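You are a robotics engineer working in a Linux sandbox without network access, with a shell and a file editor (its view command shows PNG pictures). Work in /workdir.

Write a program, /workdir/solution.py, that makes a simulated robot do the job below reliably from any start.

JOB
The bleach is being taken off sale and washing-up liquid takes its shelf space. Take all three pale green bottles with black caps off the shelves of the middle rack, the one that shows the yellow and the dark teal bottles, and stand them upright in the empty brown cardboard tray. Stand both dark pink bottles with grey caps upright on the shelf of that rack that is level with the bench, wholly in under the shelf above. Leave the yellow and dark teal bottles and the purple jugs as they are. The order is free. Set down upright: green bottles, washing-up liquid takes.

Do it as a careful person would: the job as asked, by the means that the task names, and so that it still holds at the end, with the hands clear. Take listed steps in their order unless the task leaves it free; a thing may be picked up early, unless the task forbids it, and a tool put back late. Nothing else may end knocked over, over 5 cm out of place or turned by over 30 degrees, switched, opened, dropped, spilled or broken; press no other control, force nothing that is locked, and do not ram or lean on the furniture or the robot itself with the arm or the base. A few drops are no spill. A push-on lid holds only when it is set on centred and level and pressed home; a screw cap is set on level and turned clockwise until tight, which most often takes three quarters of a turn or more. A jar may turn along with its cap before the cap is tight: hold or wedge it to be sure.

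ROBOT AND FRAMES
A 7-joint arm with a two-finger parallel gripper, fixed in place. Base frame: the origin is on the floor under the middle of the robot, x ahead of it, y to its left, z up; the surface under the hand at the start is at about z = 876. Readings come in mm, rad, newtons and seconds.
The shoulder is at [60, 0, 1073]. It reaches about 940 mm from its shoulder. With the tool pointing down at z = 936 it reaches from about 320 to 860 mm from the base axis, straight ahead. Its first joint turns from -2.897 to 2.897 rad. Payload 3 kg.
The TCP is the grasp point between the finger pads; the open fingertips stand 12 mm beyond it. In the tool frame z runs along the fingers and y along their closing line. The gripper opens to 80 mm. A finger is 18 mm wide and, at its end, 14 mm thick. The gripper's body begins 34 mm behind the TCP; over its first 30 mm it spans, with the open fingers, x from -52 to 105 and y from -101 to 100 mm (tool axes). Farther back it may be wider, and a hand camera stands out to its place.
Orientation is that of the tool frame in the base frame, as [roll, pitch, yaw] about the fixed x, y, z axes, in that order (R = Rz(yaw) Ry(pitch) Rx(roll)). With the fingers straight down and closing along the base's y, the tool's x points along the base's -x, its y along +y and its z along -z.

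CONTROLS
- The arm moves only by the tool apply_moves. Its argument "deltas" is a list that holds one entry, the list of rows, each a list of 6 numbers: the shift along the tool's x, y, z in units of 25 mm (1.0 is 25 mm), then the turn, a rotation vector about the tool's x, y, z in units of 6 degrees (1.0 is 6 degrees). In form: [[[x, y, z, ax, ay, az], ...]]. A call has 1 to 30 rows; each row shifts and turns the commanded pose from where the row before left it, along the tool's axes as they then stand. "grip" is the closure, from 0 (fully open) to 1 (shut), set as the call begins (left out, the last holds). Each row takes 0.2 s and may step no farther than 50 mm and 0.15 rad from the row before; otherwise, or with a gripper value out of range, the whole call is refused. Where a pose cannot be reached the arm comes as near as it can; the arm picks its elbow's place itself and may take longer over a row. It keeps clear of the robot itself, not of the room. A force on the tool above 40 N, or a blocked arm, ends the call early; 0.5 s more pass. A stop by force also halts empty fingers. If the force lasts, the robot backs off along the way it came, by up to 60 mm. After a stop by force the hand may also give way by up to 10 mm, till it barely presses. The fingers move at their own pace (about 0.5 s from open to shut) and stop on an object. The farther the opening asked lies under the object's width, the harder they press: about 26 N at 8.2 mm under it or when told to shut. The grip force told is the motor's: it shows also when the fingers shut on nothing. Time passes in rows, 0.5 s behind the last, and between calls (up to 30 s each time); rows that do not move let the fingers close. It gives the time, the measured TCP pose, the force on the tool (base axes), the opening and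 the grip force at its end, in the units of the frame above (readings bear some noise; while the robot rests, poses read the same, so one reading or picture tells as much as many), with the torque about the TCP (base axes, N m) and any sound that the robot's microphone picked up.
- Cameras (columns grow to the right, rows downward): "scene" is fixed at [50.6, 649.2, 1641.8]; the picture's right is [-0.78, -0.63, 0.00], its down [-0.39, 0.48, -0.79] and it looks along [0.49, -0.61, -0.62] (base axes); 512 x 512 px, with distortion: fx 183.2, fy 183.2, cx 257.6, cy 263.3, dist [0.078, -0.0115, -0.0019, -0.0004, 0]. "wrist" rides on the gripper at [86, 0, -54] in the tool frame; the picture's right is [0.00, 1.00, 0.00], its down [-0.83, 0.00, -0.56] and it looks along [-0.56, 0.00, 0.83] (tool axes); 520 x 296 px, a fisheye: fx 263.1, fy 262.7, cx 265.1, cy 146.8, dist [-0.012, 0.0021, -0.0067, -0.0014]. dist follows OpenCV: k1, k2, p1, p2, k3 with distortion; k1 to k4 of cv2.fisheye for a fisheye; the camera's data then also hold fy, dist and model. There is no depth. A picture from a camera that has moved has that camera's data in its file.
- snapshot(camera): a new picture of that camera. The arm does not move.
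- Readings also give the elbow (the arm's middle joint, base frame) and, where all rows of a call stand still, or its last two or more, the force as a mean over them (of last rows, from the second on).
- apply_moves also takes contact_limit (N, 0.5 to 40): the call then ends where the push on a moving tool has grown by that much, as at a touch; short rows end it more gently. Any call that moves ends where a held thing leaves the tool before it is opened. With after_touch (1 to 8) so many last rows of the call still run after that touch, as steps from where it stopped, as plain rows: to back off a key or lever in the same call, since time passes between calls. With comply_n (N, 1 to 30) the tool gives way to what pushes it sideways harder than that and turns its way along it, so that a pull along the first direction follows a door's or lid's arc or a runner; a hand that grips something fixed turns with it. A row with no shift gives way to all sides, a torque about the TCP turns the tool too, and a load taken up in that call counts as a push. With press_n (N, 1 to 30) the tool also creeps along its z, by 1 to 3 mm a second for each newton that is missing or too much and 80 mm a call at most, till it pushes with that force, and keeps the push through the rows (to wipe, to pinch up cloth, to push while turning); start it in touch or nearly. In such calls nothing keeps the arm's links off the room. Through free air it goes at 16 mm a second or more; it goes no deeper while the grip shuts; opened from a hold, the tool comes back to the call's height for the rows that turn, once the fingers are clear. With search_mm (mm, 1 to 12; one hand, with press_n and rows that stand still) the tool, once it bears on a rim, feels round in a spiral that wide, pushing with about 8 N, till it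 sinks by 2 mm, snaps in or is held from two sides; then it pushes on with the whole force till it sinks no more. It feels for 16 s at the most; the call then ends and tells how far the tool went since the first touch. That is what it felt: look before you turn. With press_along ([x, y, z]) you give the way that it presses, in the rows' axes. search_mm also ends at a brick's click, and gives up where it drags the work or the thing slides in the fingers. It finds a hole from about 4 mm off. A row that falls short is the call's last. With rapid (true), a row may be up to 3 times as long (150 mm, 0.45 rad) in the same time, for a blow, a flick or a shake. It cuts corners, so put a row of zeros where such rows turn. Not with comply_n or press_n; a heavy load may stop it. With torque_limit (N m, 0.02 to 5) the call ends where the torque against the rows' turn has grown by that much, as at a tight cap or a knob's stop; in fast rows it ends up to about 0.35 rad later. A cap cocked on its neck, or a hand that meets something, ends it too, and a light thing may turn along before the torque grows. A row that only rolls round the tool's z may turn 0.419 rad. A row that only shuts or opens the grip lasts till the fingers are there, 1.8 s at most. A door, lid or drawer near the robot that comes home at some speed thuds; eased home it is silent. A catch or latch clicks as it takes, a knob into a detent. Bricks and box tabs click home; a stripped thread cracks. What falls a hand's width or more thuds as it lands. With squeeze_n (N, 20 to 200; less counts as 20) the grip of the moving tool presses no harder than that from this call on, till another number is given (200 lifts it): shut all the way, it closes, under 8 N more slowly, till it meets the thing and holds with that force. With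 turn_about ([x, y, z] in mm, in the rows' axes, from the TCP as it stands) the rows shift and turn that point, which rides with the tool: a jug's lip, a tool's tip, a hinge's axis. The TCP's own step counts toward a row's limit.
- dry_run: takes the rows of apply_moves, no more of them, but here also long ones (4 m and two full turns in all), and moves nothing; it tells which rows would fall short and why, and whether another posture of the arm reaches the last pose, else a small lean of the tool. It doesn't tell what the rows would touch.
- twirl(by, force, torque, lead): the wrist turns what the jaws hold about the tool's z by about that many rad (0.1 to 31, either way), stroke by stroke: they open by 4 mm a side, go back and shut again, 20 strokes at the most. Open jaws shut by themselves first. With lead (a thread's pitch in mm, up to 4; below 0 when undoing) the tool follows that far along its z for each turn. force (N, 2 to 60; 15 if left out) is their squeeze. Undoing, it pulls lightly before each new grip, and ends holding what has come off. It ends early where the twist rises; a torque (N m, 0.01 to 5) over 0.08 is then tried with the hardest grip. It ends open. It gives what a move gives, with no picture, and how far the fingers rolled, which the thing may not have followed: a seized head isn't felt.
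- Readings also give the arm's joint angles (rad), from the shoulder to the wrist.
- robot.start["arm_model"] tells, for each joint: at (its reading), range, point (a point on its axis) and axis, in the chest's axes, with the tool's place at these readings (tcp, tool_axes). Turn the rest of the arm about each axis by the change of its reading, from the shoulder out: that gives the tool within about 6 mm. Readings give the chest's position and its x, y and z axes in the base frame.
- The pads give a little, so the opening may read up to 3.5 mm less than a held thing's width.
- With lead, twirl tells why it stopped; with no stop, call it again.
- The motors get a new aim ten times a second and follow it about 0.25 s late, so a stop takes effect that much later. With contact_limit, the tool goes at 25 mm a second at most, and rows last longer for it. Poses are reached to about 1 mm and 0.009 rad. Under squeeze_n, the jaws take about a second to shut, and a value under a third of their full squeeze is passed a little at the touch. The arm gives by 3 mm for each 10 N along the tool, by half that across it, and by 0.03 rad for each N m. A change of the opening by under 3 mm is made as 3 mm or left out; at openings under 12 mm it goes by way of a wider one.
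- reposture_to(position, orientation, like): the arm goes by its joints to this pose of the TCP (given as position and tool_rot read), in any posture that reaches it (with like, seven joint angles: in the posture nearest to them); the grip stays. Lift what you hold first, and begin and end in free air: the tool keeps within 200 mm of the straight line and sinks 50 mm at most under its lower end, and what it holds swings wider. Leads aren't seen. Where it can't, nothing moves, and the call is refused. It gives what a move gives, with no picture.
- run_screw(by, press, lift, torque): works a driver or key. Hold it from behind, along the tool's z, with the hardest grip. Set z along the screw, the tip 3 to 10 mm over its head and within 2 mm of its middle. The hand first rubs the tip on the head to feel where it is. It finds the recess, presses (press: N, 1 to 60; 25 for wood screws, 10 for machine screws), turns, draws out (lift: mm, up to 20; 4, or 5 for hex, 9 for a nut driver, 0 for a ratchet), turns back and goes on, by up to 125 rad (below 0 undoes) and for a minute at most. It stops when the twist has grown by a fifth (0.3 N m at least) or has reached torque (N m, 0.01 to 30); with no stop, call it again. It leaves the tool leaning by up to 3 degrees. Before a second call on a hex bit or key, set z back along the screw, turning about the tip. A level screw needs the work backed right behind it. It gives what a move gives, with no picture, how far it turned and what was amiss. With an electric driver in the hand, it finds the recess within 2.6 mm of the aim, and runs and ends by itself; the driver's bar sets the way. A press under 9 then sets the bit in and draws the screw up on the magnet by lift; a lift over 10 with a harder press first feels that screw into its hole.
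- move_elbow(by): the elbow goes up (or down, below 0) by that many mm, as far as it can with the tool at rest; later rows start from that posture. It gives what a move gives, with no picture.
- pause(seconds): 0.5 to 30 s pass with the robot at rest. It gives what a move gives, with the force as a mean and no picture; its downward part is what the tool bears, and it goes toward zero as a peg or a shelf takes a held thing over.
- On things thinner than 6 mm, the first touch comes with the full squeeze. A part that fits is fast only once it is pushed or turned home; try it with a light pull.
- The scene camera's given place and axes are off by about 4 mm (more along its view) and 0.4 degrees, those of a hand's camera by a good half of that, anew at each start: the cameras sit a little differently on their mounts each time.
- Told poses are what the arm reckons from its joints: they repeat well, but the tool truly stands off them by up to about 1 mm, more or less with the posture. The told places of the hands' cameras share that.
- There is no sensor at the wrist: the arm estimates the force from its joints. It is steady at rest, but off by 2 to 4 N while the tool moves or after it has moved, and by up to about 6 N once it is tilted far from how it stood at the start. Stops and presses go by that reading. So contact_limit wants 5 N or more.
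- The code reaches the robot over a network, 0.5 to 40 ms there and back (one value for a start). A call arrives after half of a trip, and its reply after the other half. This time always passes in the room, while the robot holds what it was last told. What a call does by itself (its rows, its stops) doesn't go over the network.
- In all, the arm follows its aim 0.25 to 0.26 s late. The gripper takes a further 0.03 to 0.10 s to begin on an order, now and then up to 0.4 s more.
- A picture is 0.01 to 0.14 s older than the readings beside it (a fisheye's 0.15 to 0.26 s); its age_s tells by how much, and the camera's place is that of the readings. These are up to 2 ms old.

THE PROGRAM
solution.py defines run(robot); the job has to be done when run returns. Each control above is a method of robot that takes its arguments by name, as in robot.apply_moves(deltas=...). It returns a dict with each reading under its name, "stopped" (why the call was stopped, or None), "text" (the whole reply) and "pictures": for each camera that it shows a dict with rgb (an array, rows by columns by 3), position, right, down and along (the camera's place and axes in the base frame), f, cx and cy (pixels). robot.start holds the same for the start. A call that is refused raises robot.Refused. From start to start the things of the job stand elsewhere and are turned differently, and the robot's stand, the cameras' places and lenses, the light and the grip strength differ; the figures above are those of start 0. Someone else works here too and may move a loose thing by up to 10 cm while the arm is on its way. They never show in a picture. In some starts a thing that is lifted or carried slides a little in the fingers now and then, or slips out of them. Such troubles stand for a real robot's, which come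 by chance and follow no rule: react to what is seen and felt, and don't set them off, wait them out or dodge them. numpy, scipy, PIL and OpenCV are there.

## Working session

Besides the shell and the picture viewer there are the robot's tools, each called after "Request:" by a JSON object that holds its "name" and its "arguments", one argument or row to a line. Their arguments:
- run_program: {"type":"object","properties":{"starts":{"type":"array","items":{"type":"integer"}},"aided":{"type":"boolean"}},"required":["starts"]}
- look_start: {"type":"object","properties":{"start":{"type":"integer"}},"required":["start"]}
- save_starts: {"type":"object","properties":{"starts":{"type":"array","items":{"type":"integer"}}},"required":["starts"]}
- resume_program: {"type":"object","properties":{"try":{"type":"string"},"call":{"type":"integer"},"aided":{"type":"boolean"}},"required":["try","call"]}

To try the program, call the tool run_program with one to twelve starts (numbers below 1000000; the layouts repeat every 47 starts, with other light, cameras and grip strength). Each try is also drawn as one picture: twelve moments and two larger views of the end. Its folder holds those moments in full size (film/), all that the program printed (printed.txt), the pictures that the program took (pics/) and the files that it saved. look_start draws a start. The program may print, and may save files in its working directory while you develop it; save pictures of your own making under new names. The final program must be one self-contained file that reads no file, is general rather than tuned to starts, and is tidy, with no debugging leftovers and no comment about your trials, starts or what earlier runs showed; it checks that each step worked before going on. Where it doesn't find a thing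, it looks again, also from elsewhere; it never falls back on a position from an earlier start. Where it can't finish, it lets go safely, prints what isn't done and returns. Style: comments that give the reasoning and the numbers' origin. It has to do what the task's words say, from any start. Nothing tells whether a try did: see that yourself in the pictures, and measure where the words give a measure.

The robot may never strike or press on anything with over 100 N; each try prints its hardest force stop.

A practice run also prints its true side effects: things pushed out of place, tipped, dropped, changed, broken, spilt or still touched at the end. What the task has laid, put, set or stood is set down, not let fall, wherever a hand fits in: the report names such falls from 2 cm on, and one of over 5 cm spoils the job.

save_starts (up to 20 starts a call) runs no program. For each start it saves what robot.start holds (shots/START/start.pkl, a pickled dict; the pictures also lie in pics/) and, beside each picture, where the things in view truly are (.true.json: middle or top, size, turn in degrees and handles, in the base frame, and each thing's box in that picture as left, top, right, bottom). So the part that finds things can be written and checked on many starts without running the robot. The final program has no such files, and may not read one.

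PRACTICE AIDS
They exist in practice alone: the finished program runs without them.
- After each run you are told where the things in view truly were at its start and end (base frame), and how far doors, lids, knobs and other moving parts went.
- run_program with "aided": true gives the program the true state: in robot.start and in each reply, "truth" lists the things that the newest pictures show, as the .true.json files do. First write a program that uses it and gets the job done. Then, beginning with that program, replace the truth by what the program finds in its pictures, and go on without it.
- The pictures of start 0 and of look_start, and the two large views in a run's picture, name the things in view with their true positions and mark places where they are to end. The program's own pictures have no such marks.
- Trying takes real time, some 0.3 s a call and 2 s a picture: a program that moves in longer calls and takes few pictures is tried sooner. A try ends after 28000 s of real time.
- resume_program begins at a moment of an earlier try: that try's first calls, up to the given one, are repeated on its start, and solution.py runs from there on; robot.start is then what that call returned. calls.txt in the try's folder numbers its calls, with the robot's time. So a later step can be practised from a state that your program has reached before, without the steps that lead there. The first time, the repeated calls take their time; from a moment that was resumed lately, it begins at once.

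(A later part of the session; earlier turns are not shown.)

```bash
cd /workdir && cat src/e_hand.py src/d3_eyes.py
```

```text
# ------------------------------------------------------------------ driving the arm
class Trouble(Exception):
    """A step did not go as planned."""


class Strayed(Trouble):
    """The arm has left its path without touching anything; a new path will do."""


class Stopped(Trouble):
    """The arm or its load has met something."""


class Slipped(Trouble):
    """The load has left the fingers."""


class Arm:
    def __init__(self, robot):
        self.robot, self.holding = robot, None  # what it holds, as a load for Space
        self.read(robot.start)

    def read(self, reply):
        self.q, self.p = np.array(reply["joint angles"]), np.array(reply["position"])
        self.R = Rot.from_euler("xyz", reply["tool_rot"]).as_matrix()
        self.width, self.force = reply["grip_width"], np.array(reply["wrist_force"])
        return reply

    def rows(self, points, axes, **options):
        """One call through these tool poses. Counting from the measured pose makes up for the arm's sag."""
        p, R = np.vstack([self.p, points]), np.concatenate([self.R[None], axes])
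        back = R[:-1].transpose(0, 2, 1)
        shift = (back @ np.diff(p, axis=0)[..., None])[..., 0] / 25
        turn = Rot.from_matrix(back @ R[1:]).as_rotvec() / np.radians(6)
        return self.read(self.robot.apply_moves(deltas=[np.hstack([shift, turn]).tolist()], **options))

    def shift(self, by, step, **options):
        n = int(np.clip(np.ceil(norm(by) / step), 1, 30))
        return self.rows(self.p + np.arange(1, n + 1)[:, None] / n * by, np.repeat(self.R[None], n, 0), **options)

    def grip(self, opening):
        self.read(self.robot.apply_moves(deltas=[[[0.0] * 6] * 2], grip=float(1 - opening / 80)))

    def rest(self):
        self.check(self.read(self.robot.pause(seconds=0.5)))

    def check(self, reply):
        if self.holding and self.width < 20:
            raise Slipped("a bottle slipped out of the fingers")
        if reply["stopped"]:
            raise Stopped(f"the arm was stopped ({reply['stopped']})")

    def swing_elbow(self, q):
        """To posture q, which has the tool where it is, in small steps so that the tool stays in place."""
        start = self.q
        p, R = tool_pose(q)
        for f in np.linspace(0, 1, int(np.abs(q - start).max() / 0.3) + 2)[1:]:
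            like = solve_ik(p, R, start + f * (q - start), spare=0.02)[0][0]
            try:
                self.check(self.read(self.robot.reposture_to(
                    position=p.tolist(), orientation=Rot.from_matrix(R).as_euler("xyz").tolist(), like=like.tolist())))
            except self.robot.Refused as why:
                raise Strayed(f"the elbow could not be swung ({why})")

    def foresee(self, space, path, least):
        """How many postures of the path rows alone will follow with this clearance, the elbow going its own way."""
        q, own = self.q, []
        for planned, p, R in zip(path, *tool_pose(path)):
            q, miss = solve_ik(p, R, q, 6, spare=0.0)
            spare = [np.minimum(each - Q_MIN, Q_MAX - each) for each in (q[0], planned)]
            if miss[0] > 1.0 or np.abs(q[0] - planned).max() > 0.6 or (spare[0] < np.minimum(spare[1] - 0.04, 0.1)).any():
                break
            own.append(q[0])
        return int(np.cumprod(space.gap(np.reshape(own, (-1, 7))) > least[:len(own)]).sum())

    def follow(self, space, path, **options):
        """Drive along a path: by rows as far as they keep to it, then the elbow is put right where there is room."""
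        path = respace(path, STEP / 2)
        room = space.gap(path)
        at, swung = 0, False
        while at < len(path) - 1:
            end = at + self.foresee(space, path[at + 1:], np.minimum(room[at + 1:] - 2.5, 18))
            if end == at and swung:  # a swing leaves the elbow a few mm off; the links' balls allow for that
                end = at + self.foresee(space, path[at + 1:at + 9], np.minimum(room[at + 1:] - 7, 5))
                if end == at:
                    raise Strayed("the arm cannot keep to its path")
            elif end < len(path) - 1:
                roomy = at + np.flatnonzero(room[at:end + 1] >= min(room[at:end + 1].max(), 20))
                if not swung and (end == at or (roomy[0] == at and np.abs(self.q - path[at]).max() > 0.08)):
                    self.swing_elbow(path[at])
                    swung = True
                    continue
                end = roomy[-1] if roomy[-1] > at else end
            at, swung = at + self.glide(path[at:end + 1], room[at:end + 1], **options), False

    def glide(self, path, room, **options):
        """One call along as much of the path as fits in it; returns how many postures that was. The arm lags
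        0.25 s and cuts corners, so rows are short where it is narrow."""
        p, R = tool_pose(path)
        pace = np.clip(0.9 * ndimage.minimum_filter1d(room, 7), 7, 30 if self.holding else 38)[1:]
        turn = Rot.from_matrix(R[:-1].transpose(0, 2, 1) @ R[1:]).magnitude()
        rows = np.cumsum(np.max([norm(np.diff(p, axis=0)), 330 * turn, 220 * np.abs(np.diff(path, axis=0)).max(1)], 0)
                         / pace + 1e-6)
        count = max(1, int((rows < 27).sum()))
        n = int(np.ceil(rows[count - 1])) + 2
        ramp = np.minimum(1, np.minimum(np.arange(n) + 1, n - np.arange(n)) / 3)  # the bottle must not swing
        at = np.interp(np.cumsum(ramp) / ramp.sum() * rows[count - 1], np.r_[0, rows], np.arange(len(path)))
        p, R = tool_pose(np.stack([np.interp(at, np.arange(len(path)), column) for column in path.T], 1))
        self.check(self.rows(p, R, **options))
        if norm(self.p - p[-1]) > 6:
            raise Strayed("the arm fell short of its path")
        return count
# In one picture: the pixels that a thing must cover to be judged, and how much better (as a share of them) and how
# far away (mm) another place can seem through shade, gloss and the camera's own error.
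NOISE = {"wrist": (2000, 0.18, 12), "scene": (100, 0.35, 25), "tray": (500, 0.1, 12)}


class Eyes:
    """Takes the pictures and keeps the scene true to them."""

    def __init__(self, robot, arm, scene):
        self.robot, self.arm, self.scene = robot, arm, scene
        self.mounts = {"wrist": np.zeros((2, 3)), "scene": np.zeros((2, 3))}  # each camera's shift and turn
        self.colours = {}  # each camera's cast and usual brightness
        self.pictures = [self.develop(robot.start, "wrist")]
        self.doubts, self.sure = [], False  # sure: nothing has cast doubt on the last survey

    def develop(self, reply, camera):
        space = Space([], self.arm.width, self.arm.holding)
        centres, radii = space.centres(*frames(self.arm.q))[0], space.ball[:, 0] + norm(space.ball[:, 1:])
        in_view = (camera == "scene") | (space.link < 4) | (space.link == 7) & (space.local[:, 2] > -30)
        picture = Picture(reply["pictures"][camera], zip(centres[in_view], radii[in_view]))
        picture.remount(*self.mounts[camera])
        if camera in self.colours:
            picture.classify(*self.colours[camera])
        return picture

    def snap(self, camera):
        if camera == "wrist":
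            self.arm.rest()  # its picture is up to 0.26 s older than the place that is told with it
        return self.develop(self.robot.snapshot(camera=camera), camera)

    def look(self):
        self.pictures.append(self.snap("wrist"))

    def remount(self, shift, turn):
        self.mounts["wrist"] += [shift, turn]
        for picture in self.pictures:
            picture.remount(shift, turn)

    def balance(self, camera, pictures):
        """Most of the room is grey, so the median tint is the camera's cast."""
        self.colours[camera] = (np.median([np.median(p.tint[::4, ::4], (0, 1)) for p in pictures], 0),
                                np.median([np.median(p.light) for p in pictures]))
        for picture in pictures:
            picture.classify(*self.colours[camera])

    def find_rack(self):
        self.remount(mount_error(self.pictures) - self.mounts["wrist"][0], np.zeros(3))
        self.scene.rack = fit_rack(self.pictures)
        return self.scene.rack is not None

    def take_stock(self, kinds):
        """Find all things of these kinds afresh in the pictures that are kept."""
        scene, pictures = self.scene, self.pictures
        scene.rack, turn = refine_rack(pictures, scene.rack)
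        self.remount(np.zeros(3), turn)
        self.balance("wrist", pictures)
        scene.cards = find_cards(scene, pictures)
        find_things(scene, pictures, kinds)
        scene.clutter = find_clutter(scene, pictures)

    def align_on_tray(self):
        """Make the scene camera, whose told place is 10 mm or so off, agree with the wrist camera about the tray."""
        picture = self.snap("scene")
        self.balance("scene", [picture])
        for tray in self.scene.of_kind("tray"):
            pose, pixels, _ = Evidence(self.scene, [picture], "tray", tray).fit(tray.pose, tray.z)
            if pixels > 500 and norm(pose[:2] - tray.xy) < 25:
                self.mounts["scene"][0] += picture.axes[:, :2] @ (tray.xy - pose[:2])

    def look_for(self, evidence, thing):
        """Give the thing the place within 120 mm of its old one that fits well, if there is one."""
        poses = thing.pose + (np.indices((13, 13, 1)).reshape(3, -1).T - [6, 6, 0]) * 20
        pose, _, share = evidence.fit(poses[evidence.score(poses, thing.z, 13.0).argmax()], thing.z)
        if share > 0.6:
            thing.xy, thing.yaw = pose[:2], pose[2]

    def check(self, camera, held=None):
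        """Whether a fresh picture agrees about the tray and the bottles that are still to go. What it shows elsewhere
        is given that place, as well as one picture tells it. A doubt that a survey has dispelled is not raised again."""
        picture, agreed = self.snap(camera), True
        for thing in self.scene.pending() + self.scene.of_kind("tray") * (camera == "scene"):
            if thing is held or any(camera == by and norm(thing.xy - xy) < 8 for by, xy in self.doubts):
                continue
            least, gain, way = NOISE["tray" if thing.kind == "tray" else camera]
            evidence = Evidence(self.scene, [picture], thing.kind, thing, held)
            (pro,), (con,) = evidence.weigh(thing.pose[None], thing.z, 8.0)
            if pro + con < least:
                continue
            pose, pixels, share = evidence.fit(thing.pose, thing.z)
            if share < 0.3 or (pixels * (2 - 1 / share) - (pro - con) > gain * (pro + con)
                               and norm((pose - thing.pose) * [1, 1, 100 * (thing.kind == "tray")]) > way):
                self.doubts.append((camera, thing.xy))
                self.look_for(evidence, thing)
                agreed = self.sure = False
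        return agreed
```

```bash
cd /workdir && cat src/a_arm.py src/b_world.py
```

```text
import contextlib
import functools

import cv2
import numpy as np
from scipy import ndimage
from scipy.linalg import solve_banded
from scipy.optimize import minimize
from scipy.spatial.transform import Rotation as Rot

UP = np.array([0.0, 0.0, 1.0])


def unit(angle):
    return np.array([np.cos(angle), np.sin(angle)])


def norm(v):
    return np.sqrt((v * v).sum(-1))


# ------------------------------------------------------------------ the arm
# Link lengths and twists (modified Denavit-Hartenberg; mm, quarter turns), the joints' senses, zeros and
# ranges, all as robot.start["arm_model"] tells them.
SHOULDER = np.array([60.0, 0.0, 1073.0])
LINKS = [(0, 0, 0), (0, 0, -1), (0, 316, 1), (82.5, 0, 1), (-82.5, 384, -1), (0, 0, 1), (88, 0, 1)]
TOOL_LENGTH = 207.0
SENSE = np.array([1, 1, 1, -1, 1, -1, 1.0])
ZERO = np.array([0, 0, 0, 0, 0, np.pi, np.pi])
Q_MIN = np.array([-2.862, -1.727, -2.862, 0.105, -2.862, -0.575, -3.647])
Q_MAX = np.array([2.862, 1.727, 2.862, 3.036, 2.862, 3.124, 2.076])
Q_SPARE = 0.08  # plans keep this far from the joints' ends, as the arm's own posture differs a little
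LEVER = 200.0  # mm that one rad of the tool's turn counts for


def frames(q):
    """Axes (n, 8, 3, 3) and origins (n, 8, 3) of the seven links and the tool for postures q (n, 7)."""
    t = np.atleast_2d(q) * SENSE + ZERO
    c, s = np.cos(t)[..., None], np.sin(t)[..., None]
    R, P = np.empty((len(t), 8, 3, 3)), np.empty((len(t), 8, 3))
    (x, y, z), p = np.eye(3), SHOULDER
    for i, (a, d, twist) in enumerate(LINKS):
        if twist:
            y, z = twist * z, -twist * y
        p = p + a * x + d * z
        x, y = c[:, i] * x + s[:, i] * y, c[:, i] * y - s[:, i] * x
        R[:, i, :, 0], R[:, i, :, 1], R[:, i, :, 2], P[:, i] = x, y, z, p
    R[:, 7], P[:, 7] = R[:, 6], p + TOOL_LENGTH * z
    return R, P


def tool_pose(q):
    R, P = frames(q)
    return (P[0, 7], R[0, 7]) if np.ndim(q) == 1 else (P[:, 7], R[:, 7])


def jacobian(R, P):
    """(n, 6, 7): the TCP's shift and the tool's turn (times LEVER) for each joint."""
    axes = R[:, :7, :, 2] * SENSE[:, None]
    return np.concatenate([np.cross(axes, P[:, 7:] - P[:, :7]), LEVER * axes], 2).transpose(0, 2, 1)


def least_step(J, error, damping=3.0):
    """The smallest joint step that removes the error."""
    Jt = J.transpose(0, 2, 1)
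    return (Jt @ np.linalg.solve(J @ Jt + damping ** 2 * np.eye(J.shape[1]), error[..., None]))[..., 0]


def self_motion(J):
    """The joint direction that swings the elbow and leaves the tool at rest."""
    return np.linalg.svd(J)[2][:, -1]


def solve_ik(p, R, q, rounds=30, spare=Q_SPARE):
    """Postures for the tool pose (p, R), from q by smallest steps, as the arm does itself; and the miss."""
    q = np.atleast_2d(q)
    for _ in range(rounds):
        F, P = frames(q)
        turn = Rot.from_matrix(R @ F[:, 7].transpose(0, 2, 1)).as_rotvec()
        error = np.concatenate([p - P[:, 7], LEVER * turn], 1)
        if np.abs(error).max() < 0.05:
            break
        step = least_step(jacobian(F, P), error)
        step *= 0.5 / np.maximum(0.5, np.abs(step).max(1, keepdims=True))
        q = np.clip(q + step, Q_MIN + spare, Q_MAX - spare)
    return q, norm(error)


def tool_axes(yaw, pitch, camera_up=False):
    """Fingers pointing along yaw and down by pitch, closing along a level line."""
    yaw, pitch, side = np.broadcast_arrays(yaw, pitch, np.where(camera_up, -1.0, 1.0))
    z = np.stack([np.cos(yaw) * np.cos(pitch), np.sin(yaw) * np.cos(pitch), -np.sin(pitch)], -1)
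    y = np.stack([-np.sin(yaw) * side, np.cos(yaw) * side, 0 * side], -1)
    return np.stack([np.cross(y, z), y, z], -1)


# Balls (x, y, z, radius) that cover each link in its own axes. Those of the upper arm and forearm are 6 mm
# oversize, because the elbow's place is only foreseen, not commanded.
ARM_BALLS = {
    0: [(0, -75, 0, 62), (0, -25, 0, 62), (0, -35, -65, 62), (0, 0, -130, 66), (0, 0, -190, 72)],
    1: [(0, 0, 75, 62), (0, 0, 25, 62), (0, -65, 35, 62), (0, -125, 5, 64), (0, -175, 0, 64)],
    2: [(0, 0, -95, 66), (30, 25, -55, 64), (82, 58, 0, 62), (82, 20, 0, 62)],
    3: [(0, 0, 20, 62), (0, 0, 58, 62), (-45, 40, 30, 64), (-82, 95, 0, 66)],
    4: [(0, 0, -230, 64), (0, 30, -190, 58), (0, 65, -155, 44), (0, 82, -115, 40), (0, 90, -75, 41),
        (0, 90, -40, 45), (0, 82, 0, 55), (0, 40, 0, 57)],
    5: [(0, 0, 6, 53), (45, 8, 4, 52), (88, 43, 0, 52), (88, 10, 0, 49), (88, -20, 0, 49)],
    6: [(0, 0, 55, 48), (0, 0, 80, 48), (0, -42, 84, 29), (0, -64, 86, 25)],
}
# The hand in the tool's axes: its body (y within 101, from 34 mm behind the TCP), the block on its -x side
# (out to 52), and the camera with its stalk (out to 105 and more).
HAND_BALLS = ([(0, y, -56, 24) for y in (-78, -52, -26, 0, 26, 52, 78)]
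              + [(0, y, -84, 30) for y in (-73, -44, -15, 15, 44, 73)]
              + [(x, y, -46, 13) for x in (-8, 8) for y in (-89, 89)]
              + [(-40, y, z, 17) for y in (-14, 14) for z in (-52, -72)]
              + [(0, 85, -112, 16), (42, 0, -92, 15), (64, 0, -80, 15), (88, 0, -58, 25)])
CAMERA_AT = np.array([86.0, 0.0, -54.0])
FINGER_BALLS = [(8, 3, 11), (11, -13, 12), (14, -28, 14)]  # out from the pad's face, z, radius
# ------------------------------------------------------------------ shapes and distances
# A solid is an upright box with rounded edges: x, y, yaw, half length, half width, edge radius, foot, top.
def solid(xy, yaw, half_x, half_y, radius, foot, top):
    return xy[0], xy[1], yaw, half_x, half_y, radius, foot, top


# The robot's own plate and the mast with its head, measured in the pictures.
ROBOT_SOLIDS = [solid((-20, 40), 0, 185, 170, 0, 680, 745), solid((-160, 168), 0, 32, 32, 32, 700, 1600),
                solid((-140, 168), 0, 45, 98, 20, 1515, 1620)]


def solid_gap(s, c, ball):
    """Distance of balls (centres c; radius, added radius, half height: so also upright drums) from solids s."""
    dx, dy = c[..., 0] - s[..., 0], c[..., 1] - s[..., 1]
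    a = np.abs(dx * s[..., 2] + dy * s[..., 3]) - s[..., 4]
    b = np.abs(dy * s[..., 2] - dx * s[..., 3]) - s[..., 5]
    flat = (np.sqrt(np.maximum(a, 0) ** 2 + np.maximum(b, 0) ** 2) + np.minimum(np.maximum(a, b), 0)
            - s[..., 6] - ball[..., 1])
    high = np.abs(c[..., 2] - s[..., 7]) - s[..., 8] - ball[..., 2]
    return (np.sqrt(np.maximum(flat, 0) ** 2 + np.maximum(high, 0) ** 2) + np.minimum(np.maximum(flat, high), 0)
            - ball[..., 0])


class Space:
    """The arm, with its fingers at some opening and perhaps a load, among solids."""

    def __init__(self, solids, opening, load=None):
        """load: (up, drums), the room's up in the tool's axes and (centre in these axes, radius, half height)."""
        balls = [(link, *b, 0, 0) for link, bs in ARM_BALLS.items() for b in bs]
        balls += [(7, *b, 0, 0) for b in HAND_BALLS]
        balls += [(7, 0, side * (opening / 2 + y), z, r, 0, 0) for y, z, r in FINGER_BALLS for side in (-1, 1)]
        self.up, drums = load or (None, [])
        balls += [(7, *centre, 0, r, h) for centre, r, h in drums]
        balls = np.array(balls, float)
        self.link, self.local, self.ball = balls[:, 0].astype(int), balls[:, 1:4], balls[:, 4:]
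        self.starts = np.searchsorted(self.link, np.arange(9))
        self.reach = self.ball[:, :1] + self.ball[:, [1, 1, 2]]
        self.reach[(self.link == 0) & (self.local[:, 2] < -100)] = -1e4  # the arm's foot meets nothing new

        x, y, yaw, hx, hy, r, foot, top = np.array(list(solids) + ROBOT_SOLIDS, float).T
        c, s = np.cos(yaw), np.sin(yaw)
        self.solids = np.stack([x, y, c, s, hx - r, hy - r, r, (foot + top) / 2, (top - foot) / 2], 1)
        self.middle = self.solids[:, [0, 1, 7]]
        self.extent = np.stack([abs(c) * hx + abs(s) * hy, abs(s) * hx + abs(c) * hy, (top - foot) / 2], 1)

        # The hand and its load against the shoulder, the upper arm and the thick part of the forearm.
        late = np.flatnonzero((self.link >= 5) & ((self.ball[:, 0] > 23) | (self.ball[:, 1] > 0)))
        forearm = np.flatnonzero(self.link == 4)[:5]
        pairs = [(i, j) for i in late for j in np.flatnonzero(self.link <= 1)]
        pairs += [(i, j) for i in late if self.link[i] == 7 for j in forearm]
        self.pair_a, self.pair_b = np.array(pairs).T
        size = self.ball[:, 0] + np.hypot(self.ball[:, 1], self.ball[:, 2])
        self.pair_size = size[self.pair_a] + size[self.pair_b]

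    def centres(self, R, P):
        out = np.empty((len(R), len(self.link), 3))
        for k in range(8):
            part = slice(self.starts[k], self.starts[k + 1])
            out[:, part] = self.local[part] @ R[:, k].transpose(0, 2, 1) + P[:, k, None]
        return out

    def near(self, C, within):
        """Posture, ball and solid numbers and the gap, for all pairs whose bounding boxes come within this."""
        low, high = (C - self.reach).min((0, 1)) - within, (C + self.reach).max((0, 1)) + within
        some = np.flatnonzero(((self.middle + self.extent > low) & (self.middle - self.extent < high)).all(1))
        close = True
        for k in range(3):
            limit = (self.reach[:, k, None] + self.extent[some, k] + within).astype(np.float32)
            close = close & (np.abs(C[..., k, None].astype(np.float32)
                                    - self.middle[some, k].astype(np.float32)) < limit)
        n, b, s = np.nonzero(close)
        return n, b, some[s], solid_gap(self.solids[some[s]], C[n, b], self.ball[b])

    def gap(self, q, within=40.0):
        """The least clearance at each posture, up to the given bound."""
        q = np.atleast_2d(q)
        if len(q) == 0:
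            return np.zeros(0)
        if len(q) > 200:
            return np.concatenate([self.gap(q[i:i + 200], within) for i in range(0, len(q), 200)])
        C = self.centres(*frames(q))
        out = np.minimum(within, (norm(C[:, self.pair_a] - C[:, self.pair_b]) - self.pair_size).min(1))
        n, _, _, d = self.near(C, within)
        np.minimum.at(out, n, d)
        return out

    def contacts(self, R, P, within):
        """Posture number, gap and the gap's slope by the joints, for all pairs that come within this."""
        C = self.centres(R, P)
        n, b, s, d = self.near(C, within)
        n, b, s, d = (v[d < within] for v in (n, b, s, d))
        away = (solid_gap(self.solids[s][:, None], C[n, b][:, None] + 0.1 * np.eye(3), self.ball[b][:, None])
                - d[:, None]) / 0.1
        between = C[:, self.pair_a] - C[:, self.pair_b]
        own = norm(between) - self.pair_size
        m, k = np.nonzero(own < within)
        first = np.concatenate([0 * n, self.link[self.pair_b[k]] + 1])
        n, b, d = np.concatenate([n, m]), np.concatenate([b, self.pair_a[k]]), np.concatenate([d, own[m, k]])
        away = np.concatenate([away, between[m, k] / norm(between[m, k])[:, None]])
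        axes = R[n, :7, :, 2] * SENSE[:, None]
        slope = (np.cross(axes, C[n, b][:, None] - P[n, :7]) * away[:, None]).sum(2)
        joints = np.arange(7)
        return n, d, slope * ((joints >= first[:, None]) & (joints <= self.link[b][:, None]))

    def level(self, q, rounds=3):
        """The nearest postures in which the load hangs upright, and whether that was reached."""
        if self.up is None:
            return q, np.ones(len(q), bool)
        for _ in range(rounds):
            R, P = frames(q)
            lean = np.cross(R[:, 7] @ self.up, UP)[:, :2]
            q = np.clip(q + least_step(jacobian(R, P)[:, 3:5], LEVER * lean), Q_MIN + Q_SPARE, Q_MAX - Q_SPARE)
        return q, (frames(q)[0][:, 7] @ self.up)[:, 2] > np.cos(0.02)


# ------------------------------------------------------------------ the rack and the goods
BENCH = 876.0  # the bench top and the shelf that is level with it
UPPER = 1250.0  # the next shelf up
# The rack's build, measured in its own axes (u into it from its front, v to the left from its middle).
POST_INSIDE, BAY, RACK_DEPTH, LIP = 490.0, 533.0, 382.0, 30.0
DECKS = (UPPER, 1613.0, 1985.0)
CARD_DROP = 75.0  # a price card hangs down this far from a deck's top
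TRAY_HALF, TRAY_HEIGHT, TRAY_WALL = np.array([150.0, 100.0]), 60.0, 4.0

# Each kind of goods as a stack of (foot, top, half depth, half width, edge radius, shift to the left),
# measured in pictures rectified to the thing's own plane.
STACKS = {
    "green": [(0, 155, 35, 35, 35, 0), (155, 172, 30, 30, 30, 0), (172, 184, 23, 23, 23, 0), (184, 206, 16, 16, 16, 0)],
    "pink": [(0, 145, 33, 33, 33, 0), (145, 165, 29, 29, 29, 0), (165, 182, 22, 22, 22, 0), (182, 216, 16, 16, 16, 0)],
    "purple": [(0, 195, 29, 59, 20, 0), (195, 214, 28, 52, 22, 0), (214, 226, 23, 38, 20, 3),
               (226, 253, 17, 17, 17, 5)],
    "yellow": [(0, 198, 23, 38, 15, 0), (198, 209, 21, 29, 17, 0), (209, 243, 19, 19, 19, 0)],
    "teal": [(0, 135, 25, 47, 18, 0), (135, 155, 24, 38, 18, 9), (155, 175, 22, 27, 20, 19),
             (175, 214, 18, 19, 18, 21)],
}
WANTED = {"green": 3, "pink": 2, "tray": 1}
GRIP_HEIGHT = {"green": 198.0, "pink": 207.0}  # on the cap, with the fingertips just clear of the shoulder


class Plan2D:
    """A place and a turn in the plan view, with the axes that go with them."""

    def __init__(self, xy, yaw):
        self.xy, self.yaw = np.array(xy, float), yaw

    def to_base(self, uv):
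        return self.xy + np.asarray(uv) @ [unit(self.yaw), unit(self.yaw + np.pi / 2)]

    def to_own(self, xy):
        return (np.asarray(xy)[..., :2] - self.xy) @ [unit(-self.yaw), unit(np.pi / 2 - self.yaw)]

    def point(self, u, v, z):
        u, v, z = np.broadcast_arrays(u, v, z)
        return np.concatenate([self.to_base(np.stack([u, v], -1)), z[..., None]], -1)

    def box(self, u0, u1, v0, v1, foot, top, radius=0):
        middle = self.to_base([(u0 + u1) / 2, (v0 + v1) / 2])
        return solid(middle, self.yaw, abs(u1 - u0) / 2, abs(v1 - v0) / 2, radius, foot, top)


class Thing(Plan2D):
    def __init__(self, kind, xy, z, yaw=0.0):
        super().__init__(xy, yaw)
        self.kind, self.z, self.moves = kind, z, 0

    @property
    def pose(self):
        return np.r_[self.xy, self.yaw]

    def solids(self):
        if self.kind == "tray":
            (a, b), w, z, top = TRAY_HALF, TRAY_WALL, self.z, self.z + TRAY_HEIGHT
            return [self.box(-a, a, -b, b, z, z + w), self.box(-a, a, -b, w - b, z, top), self.box(-a, a, b - w, b, z, top),
                    self.box(-a, w - a, -b, b, z, top), self.box(a - w, a, -b, b, z, top)]
        return [self.box(-a, a, left - b, left + b, self.z + foot, self.z + top, r)
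                for foot, top, a, b, r, left in STACKS[self.kind]]

    def grip_point(self):
        return np.array([*self.xy, self.z + GRIP_HEIGHT[self.kind]])

    def as_load(self, R):
        """This bottle as it hangs from a tool with axes R that holds it by the cap."""
        up = R.T @ UP
        return up, [(up * ((foot + top) / 2 - GRIP_HEIGHT[self.kind]), r, (top - foot) / 2)
                    for foot, top, r, *_ in STACKS[self.kind]]


def rack_solids(rack, cards):
    """Bench, decks, posts, wall, the racks at either side (shut off whole), the sign and the price cards."""
    out = [rack.box(-420, RACK_DEPTH, -1000, 1600, BENCH - 60, BENCH),
           rack.box(RACK_DEPTH, RACK_DEPTH + 100, -BAY, BAY, 0, 2100),
           rack.box(-3, RACK_DEPTH, -BAY, BAY, DECKS[1] - LIP, 2100),
           rack.box(0, RACK_DEPTH, -BAY, BAY, UPPER - LIP, UPPER),
           rack.box(-25, 0, -POST_INSIDE + 5, -900, 1335, 1900)]
    for side in (-1, 1):
        out += [rack.box(-3, 12, side * POST_INSIDE, side * BAY, BENCH, 2100),
                rack.box(RACK_DEPTH - 12, RACK_DEPTH, side * POST_INSIDE, side * BAY, BENCH, 2100),
                rack.box(-12, RACK_DEPTH, side * BAY, side * 1600, BENCH, 2100)]
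    return out + [rack.box(-5, 2, v0, v1, deck - CARD_DROP, deck) for v0, v1, deck in cards]


class Scene:
    """What is known of the room."""

    def __init__(self, camera):
        self.rack = None
        self.things, self.cards, self.clutter = [], [], []
        self.fixtures = [solid(camera, 0, 50, 50, 50, camera[2] - 50, camera[2] + 50)]  # the scene camera

    def solids(self, *without):
        if self.rack is None:
            # Until the rack is found the arm keeps near its base and high up, where it started.
            return self.fixtures + [solid((inner + 300) * unit(a), a, 300, 600, 0, 0, top)
                                    for a in np.radians([-90, -45, 0, 45, 90]) for inner, top in ((545, 2500), (270, 1100))]
        return (self.fixtures + rack_solids(self.rack, self.cards) + self.clutter
                + [s for thing in self.things if thing not in without for s in thing.solids()])

    def screens(self):
        """What hides things from a camera, apart from other things."""
        return rack_solids(self.rack, self.cards)[2:]

    def of_kind(self, *kinds):
        return [thing for thing in self.things if thing.kind in kinds]

    @property
    def tray(self):
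        return next(iter(self.of_kind("tray")), None)

    def missing(self):
        return [kind for kind, count in WANTED.items() for _ in range(count - len(self.of_kind(kind)))]

    def in_place(self, thing):
        if thing.kind == "green":
            return bool(self.tray) and thing.z < UPPER and (np.abs(self.tray.to_own(thing.xy)) < TRAY_HALF - 30).all()
        u, v = self.rack.to_own(thing.xy)
        return thing.z < UPPER and u > 50 and abs(v) < POST_INSIDE - 33

    def pending(self):
        return [thing for thing in self.of_kind("green", "pink") if not self.in_place(thing)]
```

```bash
cd /workdir && cat src/c_plan.py src/d2_things.py
```

```text
# ------------------------------------------------------------------ planning
RNG = np.random.default_rng(0)
Q_WEIGHT = np.array([1.0, 1.0, 0.8, 0.8, 0.45, 0.45, 0.3])  # by how far each joint swings the arm
PLAIN = np.array([0, 0, 0.03, 0, 0.01, 0, 0])  # a slight liking for an untwisted upper arm and forearm
SOFT = 11.0  # mm; the cost of nearness falls by a factor e over this


def nearness(space, q, R, P, margin=-np.inf):
    """Cost of each posture for being near things (steeply so within margin) or joint ends: value, slope and
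    curvature (Gauss-Newton)."""
    n, d, slope = space.contacts(R, P, 4 * SOFT)
    steep = np.exp(-np.maximum(d, -5) / SOFT)
    r = steep * (1 + np.maximum(-5 - d, 0) / SOFT) - np.exp(-4) + 0.5 * np.maximum(margin - d, 0)
    dr = -(steep / SOFT + 0.5 * (d < margin))[:, None] * slope
    over = 5 * (np.maximum(q - Q_MAX + 0.25, 0) - np.maximum(Q_MIN + 0.25 - q, 0))
    cost, g, H = (over ** 2).sum(1), 5 * over, 25.0 * (over != 0)[:, None] * np.eye(7)
    np.add.at(cost, n, r * r)
    np.add.at(g, n, r[:, None] * dr)
    np.add.at(H, n, dr[:, :, None] * dr[:, None])
    return cost, g, H


def aim_error(R, P, points, axes, any_yaw):
    """The tool's miss (mm) from these points and axes, and its slope by the joints."""
    turn = np.cross(UP, (R[:, 7] @ axes[:, 2, :, None])[..., 0])
    slope = jacobian(R, P)
    if any_yaw:
        slope[:, 5] = 0
    else:
        y, wanted = R[:, 7, :, 1], axes[:, :, 1]
        turn[:, 2] = np.arctan2(np.cross(wanted, y)[:, 2], (wanted * y)[:, :2].sum(1))
    return np.concatenate([P[:, 7] - points, LEVER * turn], 1), slope


def postures_at(space, points, axes, any_yaw=True, tries=60, keep=6):
    """For each aim (a point and tool axes, which may turn about the vertical) the roomiest few postures that
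    reach it. Returns them with their clearance and the number of their aim."""
    points, axes = np.broadcast_arrays(np.reshape(points, (-1, 3, 1)), np.reshape(axes, (-1, 3, 3)))
    points = points[..., 0]
    aim = np.repeat(np.arange(len(points)), tries)
    q = RNG.uniform(Q_MIN, Q_MAX, (len(aim), 7))
    q[:, 0] = np.arctan2(points[aim, 1], points[aim, 0] - SHOULDER[0]) + RNG.uniform(-1.3, 1.3, len(aim))
    q[:, 1], q[:, 3] = RNG.uniform(-1.0, 1.5, len(aim)), RNG.uniform(0.6, 2.6, len(aim))

    def stepped(step, limit):
        step = step * limit / np.maximum(limit, np.abs(step).max(1, keepdims=True))
        return np.clip(q + step, Q_MIN + Q_SPARE, Q_MAX - Q_SPARE)

    for _ in range(25):
        error, slope = aim_error(*frames(q), points[aim], axes[aim], any_yaw)
        q = stepped(least_step(slope, -error, 10.0), 0.5)
    good = (norm(error) < 60) & ((frames(q)[0][:, 7, 2] * axes[aim, 2]).sum(1) > 0)
    q, aim = q[good], aim[good]
    # From there each posture slides, with the TCP in place, to where it has the most room. Those that have become
    # alike or stay stuck in something are dropped on the way.
    for turn in range(29):
        if len(q) == 0:
            return q, np.zeros(0), aim
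        R, P = frames(q)
        error, slope = aim_error(R, P, points[aim], axes[aim], any_yaw)
        cost, g, H = nearness(space, q, R, P)
        cost, g = cost + (PLAIN * q * q).sum(1), g + PLAIN * q
        St = slope.transpose(0, 2, 1)
        step = -np.linalg.solve(H + St @ slope + 1.5 * np.eye(7), g[..., None] + St @ error[..., None])[..., 0]
        if turn < 28:
            q = stepped(step, 0.3 if turn < 16 else 0.1 if turn < 24 else 0.01)
        if turn in (3, 9, 28):
            most = {3: tries // 3, 9: max(keep, tries // 6), 28: keep}[turn]
            chosen = [[] for _ in points]
            for i in np.argsort(cost + 0.2 * (error ** 2).sum(1)):
                own = chosen[aim[i]]
                if len(own) < most and (turn < 28 or norm(error[i]) < 1.0) and (
                        not own or norm((q[own] - q[i]) * Q_WEIGHT).min() > 0.3):
                    own.append(i)
            chosen = np.array(sum(chosen, []), int)
            q, aim = q[chosen], aim[chosen]
    return q, space.gap(q), aim


STEP = 0.022  # weighted rad between a path's postures: 15 mm or so at the hand


def respace(path, step=STEP):
    along = np.concatenate([[0], np.cumsum(norm(np.diff(path, axis=0) * Q_WEIGHT) + 1e-9)])
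    at = np.linspace(0, along[-1], max(4, int(along[-1] / step) + 2))
    return np.stack([np.interp(at, along, column) for column in path.T], 1)


def slide(space, q, targets, twists, margin, steps=12):
    """Branches from the postures q. Each heads for its target or, where it has a twist, shifts and turns the tool
    by it, and slides along whatever is in its way. Returns their postures and how many of each are free."""
    trail, count, alive = [], np.zeros(len(q), int), np.ones(len(q), bool)
    by_tool = norm(twists) > 0
    stiff = np.diag(Q_WEIGHT ** 2)
    for turn in range(steps + 1):
        R, P = frames(q)
        J = jacobian(R, P)
        n, d, slope = space.contacts(R, P, margin + 25)
        if turn:
            alive[n[d < margin]] = False
            alive &= norm((q - last) * Q_WEIGHT) > 0.1 * STEP
            count += alive
            trail.append(q)
        if turn == steps or not alive.any():
            break
        want = np.where(by_tool[:, None], least_step(J, twists, 20.0), targets - q)
        want *= np.minimum(1, 1.4 * STEP / (norm(want * Q_WEIGHT) + 1e-9))[:, None]
        H, g = np.tile(stiff, (len(q), 1, 1)), want @ stiff
        if space.up is not None:
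            lean, tip = np.cross(R[:, 7] @ space.up, UP)[:, :2], J[:, 3:5] / LEVER
            H, g = H + 300 * tip.transpose(0, 2, 1) @ tip, g + 300 * (lean[:, None] @ tip)[:, 0]
        step, held, stuck = want, np.zeros(len(n), bool), np.zeros(q.shape, bool)
        for _ in range(3):
            new = ~held & (d + (slope * step[n]).sum(1) < margin + 2)
            np.add.at(H, n[new], 1e-3 * slope[new, :, None] * slope[new, None])
            np.add.at(g, n[new], 1e-3 * slope[new] * np.minimum(margin + 2.5 - d[new, None], 3))
            held |= new
            stuck |= np.where(step < 0, q + step < Q_MIN + Q_SPARE, q + step > Q_MAX - Q_SPARE)
            step = np.linalg.solve(H + 1e3 * stuck[:, None] * np.eye(7), g[..., None])[..., 0]
        step *= np.minimum(1, 1.5 * STEP / (norm(step * Q_WEIGHT) + 1e-9))[:, None]
        last, q = q, np.clip(q + step, Q_MIN + Q_SPARE / 2, Q_MAX - Q_SPARE / 2)
    return np.stack(trail, 1), count


def search(space, starts, goals, margin, rounds):
    """A rough free path from one of the starts to one of the goals: two random trees that grow towards each
    other, a batch of branches at a time."""
    nodes = [starts, goals]
    ways = [[q[None] for q in ends] for ends in nodes]  # the path from its root to each node
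    places = [tool_pose(ends)[0] for ends in nodes]

    def nearest(side, q):
        a, b = nodes[side] * Q_WEIGHT, q * Q_WEIGHT
        square = (a * a).sum(1) - 2 * b @ a.T + (b * b).sum(1)[:, None]
        return square.argmin(1), square.min(1)

    for turn in range(rounds):
        side = turn % 2
        own, other = nodes[side], nodes[1 - side]
        # Some branches head for the other tree, some for anywhere ...
        lures = np.unique(np.r_[RNG.integers(len(other), size=30), np.arange(len(other))[-20:]])
        lures = lures[np.argsort(nearest(side, other[lures])[1])]
        lures = np.r_[lures[:3], RNG.choice(lures, 4)]
        anywhere = np.vstack([RNG.uniform(Q_MIN, Q_MAX, (3, 7)), RNG.choice(other, 4) + RNG.normal(0, 0.6, (4, 7))])
        targets = np.vstack([other[lures], anywhere])
        # ... and some shift and turn the hand from the tree's lonely ends, which is what gets out of narrows.
        picks = RNG.integers(len(own), size=40)
        picks = picks[np.argsort((norm(places[side][picks, None] - places[side]) < 60).sum(1))[:10]]
        twists = np.vstack([np.zeros((len(targets), 6)), RNG.normal(0, 1, (10, 6)) * [70, 70, 25, 10, 10, 35]])
        roots = np.r_[nearest(side, targets)[0], picks]
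        trails, count = slide(space, own[roots], np.vstack([targets, own[picks]]), twists, margin)
        for k in np.flatnonzero(count):
            way = np.vstack([ways[side][roots[k]], trails[k, :count[k]]])
            if k < len(lures) and norm((way[-1] - targets[k]) * Q_WEIGHT) < 0.6 * STEP:
                path = np.vstack([way, ways[1 - side][lures[k]][::-1]])
                return path[::-1] if side else path
            ways[side].append(way)
        nodes[side] = np.array([way[-1] for way in ways[side]])
        places[side] = tool_pose(nodes[side])[0]
    return None


def polish(space, path, margin, rounds=36):
    """Shorten the path and move it away from things. Where it is narrow it is also freed of elbow swings, which
    rows cannot command."""
    for turn in range(rounds):
        if turn % 9 == 0:
            path = respace(path)
        n = len(path)
        R, P = frames(path)
        J = jacobian(R, P)
        _, g, H = nearness(space, path, R, P, margin)
        g, H = 10 * STEP * g, 10 * STEP * H
        if space.up is not None:
            lean, slope = -np.cross(R[:, 7] @ space.up, UP)[:, :2], J[:, 3:5] / LEVER
            g += 3000 * (lean[:, None] @ slope)[:, 0]
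            H += 3000 * slope.transpose(0, 2, 1) @ slope
        if turn % 3 == 0:
            narrow = ndimage.maximum_filter1d(np.clip((32 - space.gap(path)) / 14, 0, 1), 7)
        swing = self_motion(J[1:] + J[:-1])
        link = (np.diag(Q_WEIGHT ** 2 + 0.1)
                + (1.5 + 25 * narrow[1:, None, None]) * swing[:, :, None] * swing[:, None]) / STEP
        pull = (link @ np.diff(path, axis=0)[..., None])[..., 0]
        g[1:] += pull
        g[:-1] -= pull
        H[1:] += link
        H[:-1] += link
        H += 0.25 * np.eye(7)
        H[[0, -1]] += 1e9 * np.eye(7)
        band = np.zeros((27, 7 * n))
        for i in range(7):
            for j in range(7):
                band[13 + i - j, j::7] = H[:, i, j]
                band[6 + i - j, 7 + j::7] = band[20 + i - j, j:-7:7] = -link[:, i, j]
        step = -solve_banded((13, 13), band, g.ravel()).reshape(n, 7)
        limit = 0.08 if turn < rounds - 6 else 0.015
        step *= min(0.8, limit / (norm(step * Q_WEIGHT).max() + 1e-9))
        path = path + step
    return path


def least_gap(space, path):
    """The clearance along a path; below zero if it runs into a joint's end."""
    ends = path[[0, -1]]
    if (path < np.minimum(Q_MIN + 0.03, ends.min(0) - 0.01)).any() or (
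            path > np.maximum(Q_MAX - 0.03, ends.max(0) + 0.01)).any():
        return -99.0
    return space.gap(respace(path, STEP / 3)).min()


def way_out(space, q):
    """A short path from posture q to where it has some room, for when something has turned out to be very near."""
    path = [q]
    while len(path) < 12 and space.gap(path[-1])[0] < 3:
        _, g, H = nearness(space, path[-1][None], *frames(path[-1]), 6)
        step = -np.linalg.solve(H[0] + 100 * np.diag(Q_WEIGHT ** 2), g[0])
        path.append(space.level(path[-1][None] + step * min(1, 0.3 * STEP / norm(step * Q_WEIGHT + 1e-9)))[0][0])


def find_path(space, starts, goals, rounds=150, wanted=8.0):
    """A smooth path with the wanted clearance if there is one, else with half of it; else None. Its ends may have
    less, but it gets no closer than they are."""
    starts, goals = np.atleast_2d(starts), np.atleast_2d(goals)
    if len(starts) == 0 or len(goals) == 0:
        return None
    if len(starts) == len(goals) == 1 and norm((starts - goals) * Q_WEIGHT) < STEP:
        return np.vstack([starts, goals])
    tight = min(space.gap(starts).max(), space.gap(goals).max()) - 1
    if tight < -3:
        return None
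    for margin in (wanted, wanted / 2):
        margin = min(margin, tight)
        rough = search(space, starts[space.gap(starts) > margin], goals[space.gap(goals) > margin], margin, rounds)
        if rough is not None:
            path = polish(space, rough, margin)
            if least_gap(space, path) > margin - 1.5:
                return path
    return None
# ------------------------------------------------------------------ finding things
# The coloured part of each kind, foot to neck: height, half depth, half width, shift to the left, and how much
# a wrong colour counts there (little on a pale label). Then how square the section is (2 is round).
OUTLINES = {
    "green": ([(0, 30, 30, 0, 1), (8, 35, 35, 0, 1), (18, 35, 35, 0, 1), (22, 35, 35, 0, -1), (76, 35, 35, 0, -1),
               (80, 35, 35, 0, 1), (90, 35, 35, 0, 1), (100, 33, 33, 0, 1), (110, 30, 30, 0, 1), (122, 32.5, 32.5, 0, 1), (140, 34, 34, 0, 1),
               (155, 32, 32, 0, 1), (165, 28.5, 28.5, 0, 1), (175, 23.5, 23.5, 0, 1), (185, 16, 16, 0, 1)], 2),
    "pink": ([(0, 31, 31, 0, 1), (6, 34, 34, 0, 1), (22, 34, 34, 0, 1), (26, 34, 34, 0, 0.1), (108, 34, 34, 0, 0.1),
              (122, 34, 34, 0, 1), (140, 31, 31, 0, 1), (160, 24, 24, 0, 1), (180, 17, 17, 0, 1),
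              (190, 14.5, 14.5, 0, 0.5), (197, 14.5, 14.5, 0, 0.5)], 2),
    "purple": ([(0, 26, 55, 0, 1), (8, 29, 58.5, 0, 1), (22, 29, 58.5, 0, 1), (28, 29, 58.5, 0, 0.2), (162, 29, 58.5, 0, 0.2),
                (170, 29, 58.5, 0, 1), (185, 29, 58.5, 0, 1), (200, 28, 54, 0, 1), (212, 25, 44, 2, 1),
                (222, 17, 22, 5, 1)], 3.5),
    "yellow": ([(0, 21, 35, 0, 1), (8, 23, 37.5, 0, 1), (195, 23, 37.5, 0, 1), (208, 18, 20, 0, 1)], 3.5),
    "teal": ([(0, 23, 44, 0, 1), (10, 25, 47, 0, 0.4), (115, 25, 47, 0, 0.4), (135, 24, 37, 9, 0.4), (164, 18, 19, 21, 0.4)], 3.5),
    "tray": ([(0, 150, 100, 0, 1), (60, 150, 100, 0, 1), (60, 1, 1, 0, 1)], 100),
}


@functools.lru_cache(None)
def skin(kind, spacing):
    """A kind's surface in patches of about this size: their middles, their outward areas and their weights."""
    rows, power = np.array(OUTLINES[kind][0], float), OUTLINES[kind][1]
    along = np.r_[0, np.cumsum(norm(np.diff(rows[:, [0, 2]], axis=0)))]
    at = np.linspace(0, along[-1], int(along[-1] / spacing) + 2)
    if kind == "tray":  # its rim is a sharp edge
        at = np.union1d(at, along)
    z, a, b, left, weight = (np.interp(at, along, column)[:, None] for column in rows.T)
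    c, s = unit(np.linspace(0, 2 * np.pi, 8 * int(0.4 * (a + b).max() / spacing + 1) + 1))
    out = (np.abs(c) ** power + np.abs(s) ** power) ** (-1 / power)
    mesh = np.stack([a * c * out, b * s * out + left, z + 0 * c], -1)
    # A point anywhere in each patch, as their middles would leave the outline loose by half a patch.
    up, on = np.random.default_rng(0).random((2, len(at) - 1, len(c) - 1, 1))
    rings = up * mesh[1:, 1:] + (1 - up) * mesh[:-1, 1:], up * mesh[1:, :-1] + (1 - up) * mesh[:-1, :-1]
    middles = on * rings[0] + (1 - on) * rings[1]
    areas = np.cross(mesh[1:, 1:] - mesh[:-1, :-1], mesh[1:, :-1] - mesh[:-1, 1:]) / 2
    return middles.reshape(-1, 3), areas.reshape(-1, 3), ((weight[1:] + weight[:-1]) / 2 + 0 * c[1:]).ravel()


class Evidence:
    """What some pictures say for and against a thing of one kind at any place, given all else that is known."""

    def __init__(self, scene, pictures, kind, *without):
        self.kind, self.layers, self.facing = kind, [], scene.rack.yaw
        others = [thing for thing in scene.things if thing not in without]
        for picture in pictures:
            # Pixels that belong to a thing of the same kind say nothing for one more; hidden ones say nothing at all.
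            taken = picture.depth([s for thing in others if thing.kind == kind for s in thing.solids()]) < FAR
            depth = picture.depth(scene.screens() + [s for thing in others for s in thing.solids()]) * picture.open
            share = np.float32(picture.shares[kind])
            self.layers.append((picture, np.dstack([share * picture.full_size(~taken), 1 - share, picture.full_size(depth)])))

    def weigh(self, poses, z, spacing):
        """For each pose (x, y, yaw), the pixels of its outline that have the kind's colour and that have not."""
        middles, areas, weights = skin(self.kind, spacing)
        turns = Rot.from_euler("z", poses[:, 2:]).as_matrix().transpose(0, 2, 1)
        points = np.float32(middles @ turns + np.c_[poses[:, :2], np.full(len(poses), z)][:, None])
        areas, pro, con = np.float32(areas @ turns), 0, 0
        for picture, layer in self.layers:
            back = np.float32(picture.position) - points
            distance = np.sqrt(np.einsum("nmk,nmk->nm", back, back))
            seen = picture.sample(layer, points)
            size = (np.maximum(np.einsum("nmk,nmk->nm", back, areas), 0) * picture.lens["f"] ** 2 / distance ** 3
                    * (seen[..., 2] > distance - 10))
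            pro = pro + (size * seen[..., 0]) @ (weights >= 0)
            con = con + (size * seen[..., 1]) @ np.maximum(weights, 0) + (size * seen[..., 0]) @ np.maximum(-weights, 0)
        return pro, con

    def score(self, poses, z, spacing):
        batches = np.array_split(poses, len(poses) * len(skin(self.kind, spacing)[0]) // 100000 + 1)
        return np.concatenate([np.subtract(*self.weigh(batch, z, spacing)) for batch in batches])

    def fit(self, pose, z, step=8.0):
        """The best pose near this one, the pixels that speak for it and their share of all that were seen."""
        fine = 8.0 if self.kind == "tray" else 5.0
        if self.kind in GRIP_HEIGHT:
            pose = np.r_[climb(lambda xy: self.score(np.c_[xy, 0 * xy[:, 0]], z, fine), pose[:2], [step, step], 5)[0], 0]
        else:
            # The turn of other goods hardly shows in their outlines; they are stood facing the front, give or take.
            liking = 0 if self.kind == "tray" else 0.4 * self.weigh(pose[None], z, 8.0)[0]
            pose = climb(lambda poses: self.score(poses, z, 8.0) - liking * (poses[:, 2] - self.facing) ** 2, pose,
                         [step, step, step / 100], 4)[0]
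        (pro,), (con,) = self.weigh(pose[None], z, fine)
        return pose, pro, pro / (pro + con + 1)


def search_things(scene, pictures, kind, spots, z, most):
    """Add up to so many things of this kind that stand at height z near some of the spots (a grid of x, y).
    Returns how many were added."""
    yaws = np.radians(np.arange(0, 180, 15)) if kind == "tray" else [scene.rack.yaw]
    poses = np.concatenate([np.dstack([spots, np.full(spots.shape[:2], yaw)])[:, :, None] for yaw in yaws], 2)
    evidence = Evidence(scene, pictures, kind)
    rough = evidence.score(poses.reshape(-1, 3), z, 45.0 if kind == "tray" else 26.0).reshape(poses.shape[:3])
    added = 0
    for peak in peaks(rough, 5)[:12]:
        if added >= most or rough[peak] <= 0:
            break
        if evidence.score(poses[peak][None], z, 13.0)[0] > 0:
            pose, pixels, share = evidence.fit(poses[peak], z)
            if share > 0.6 and pixels > 300 and all(
                    norm(other.xy - pose[:2]) > 45 or other.z != z or "tray" in (kind, other.kind) for other in scene.things):
                scene.things.append(Thing(kind, pose[:2], z, pose[2]))
                evidence, added = Evidence(scene, pictures, kind), added + 1
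    return added


def refit(scene, pictures, thing, step=8.0):
    pose, pixels, share = Evidence(scene, pictures, thing.kind, thing).fit(thing.pose, thing.z, step)
    thing.xy, thing.yaw = pose[:2], pose[2]
    return pixels, share


def find_things(scene, pictures, kinds):
    """Things in front are found first; with them known, those that they half hide stand out in the next round."""
    def grid(u0, u1, v0, v1, step):
        return scene.rack.to_base(np.stack(np.meshgrid(np.arange(u0, u1, step), np.arange(v0, v1, step)), -1))

    shelf = grid(25, RACK_DEPTH - 25, 25 - POST_INSIDE, POST_INSIDE - 25, 15)
    level = grid(BENCH_FRONT, RACK_DEPTH - 25, BENCH_END, 900, 15)
    places = [("tray", grid(BENCH_FRONT + 60, -60, -680, 800, 35), BENCH), ("pink", level, BENCH)]
    places += [(kind, shelf, z) for kind in ("teal", "yellow", "purple") for z in (BENCH, UPPER)]
    places += [("green", level, BENCH), ("green", shelf, UPPER)]
    scene.things = []
    for _ in range(3):
        added = 0
        for kind, spots, z in places:
            most = WANTED.get(kind, 20) - len(scene.of_kind(kind))
            added += kind in kinds and most > 0 and search_things(scene, pictures, kind, spots, z, most)
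        if not added:
            break
        for thing in scene.things:
            refit(scene, pictures, thing)


def find_cards(scene, pictures):
    """The price cards, by the yellow rim that hangs below a deck's lip in most pictures that show the place."""
    cards, v = [], np.arange(-POST_INSIDE, POST_INSIDE, 4)
    for deck in DECKS[:2]:
        points = scene.rack.point(-1, v[:, None], deck - np.arange(CARD_DROP - 25, CARD_DROP + 4, 2))
        votes = 0
        for picture in pictures:
            seen = picture.sample(picture.full_size(picture.open), points).min(1) > 0.5
            votes = votes + seen * np.sign(picture.sample(np.float32(picture.shares["yellow"]), points).max(1) - 0.5)
        runs = ndimage.find_objects(ndimage.label(ndimage.binary_closing(votes > 0, np.ones(7)))[0])
        cards += [(v[run][0] - 3, v[run][-1] + 3, deck) for run in runs if len(v[run]) > 12]
    return cards


def find_clutter(scene, pictures):
    """Boxes round whatever else lies on the bench: the space through which no picture shows the bare, dark top."""
    rack, known = scene.rack, scene.screens() + [s for thing in scene.things for s in thing.solids()]
    u, v, z = np.meshgrid(np.arange(BENCH_FRONT + 20, -5, 10), np.arange(-600, 601, 10), BENCH + np.arange(14, 320, 10), indexing="ij")
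    points = rack.point(u, v, z).reshape(-1, z.shape[2], 3)
    free = busy = False
    for picture in pictures:
        top = picture.sample(picture.light, points[:, :1])
        if (top > 1).sum() > 200:
            bare = np.float32(picture.shares["grey"]) * (picture.light < np.median(top[top > 1]) + 0.3)
            depth = picture.full_size(picture.depth(known) * picture.open)
            seen = picture.sample(np.dstack([cv2.erode(bare, np.ones((5, 5))), bare, depth]), points)
            free = free | (seen[..., 0] > 0.5) & (seen[..., 2] > norm(points - picture.position))
            busy = busy | (seen[..., 1] < 0.5) & (seen[..., 2] > FAR - 1)
    height = 10 * np.cumprod(busy & ~free, 1).sum(1).reshape(u.shape[:2])
    patches = ndimage.label(ndimage.binary_opening(height > 0, np.ones((4, 4))))[0]
    clutter = []
    for n, part in enumerate(ndimage.find_objects(patches)):
        own = height[patches == n + 1]  # seen from above, a low thing's middle looks higher than it is
        top = 320 if np.median(own) > 80 else max(np.median(own), 40)
        clutter.append(rack.box(u[part].min() - 5, u[part].max() + 5, v[part].min() - 5, v[part].max() + 5, BENCH, BENCH + top))
    # Clear things do not show this way, so the back of the bench beside the rack is kept out of as far as can be.
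    for side in (-1, 1):
        places = [rack.to_own(thing.xy) for thing in scene.of_kind("pink")]
        edge = max([610] + [side * v + 55 for u, v in places if u > -230])
        clutter.append(rack.box(-170, 0, side * edge, side * 1200, BENCH, BENCH + 300))
    return clutter
```

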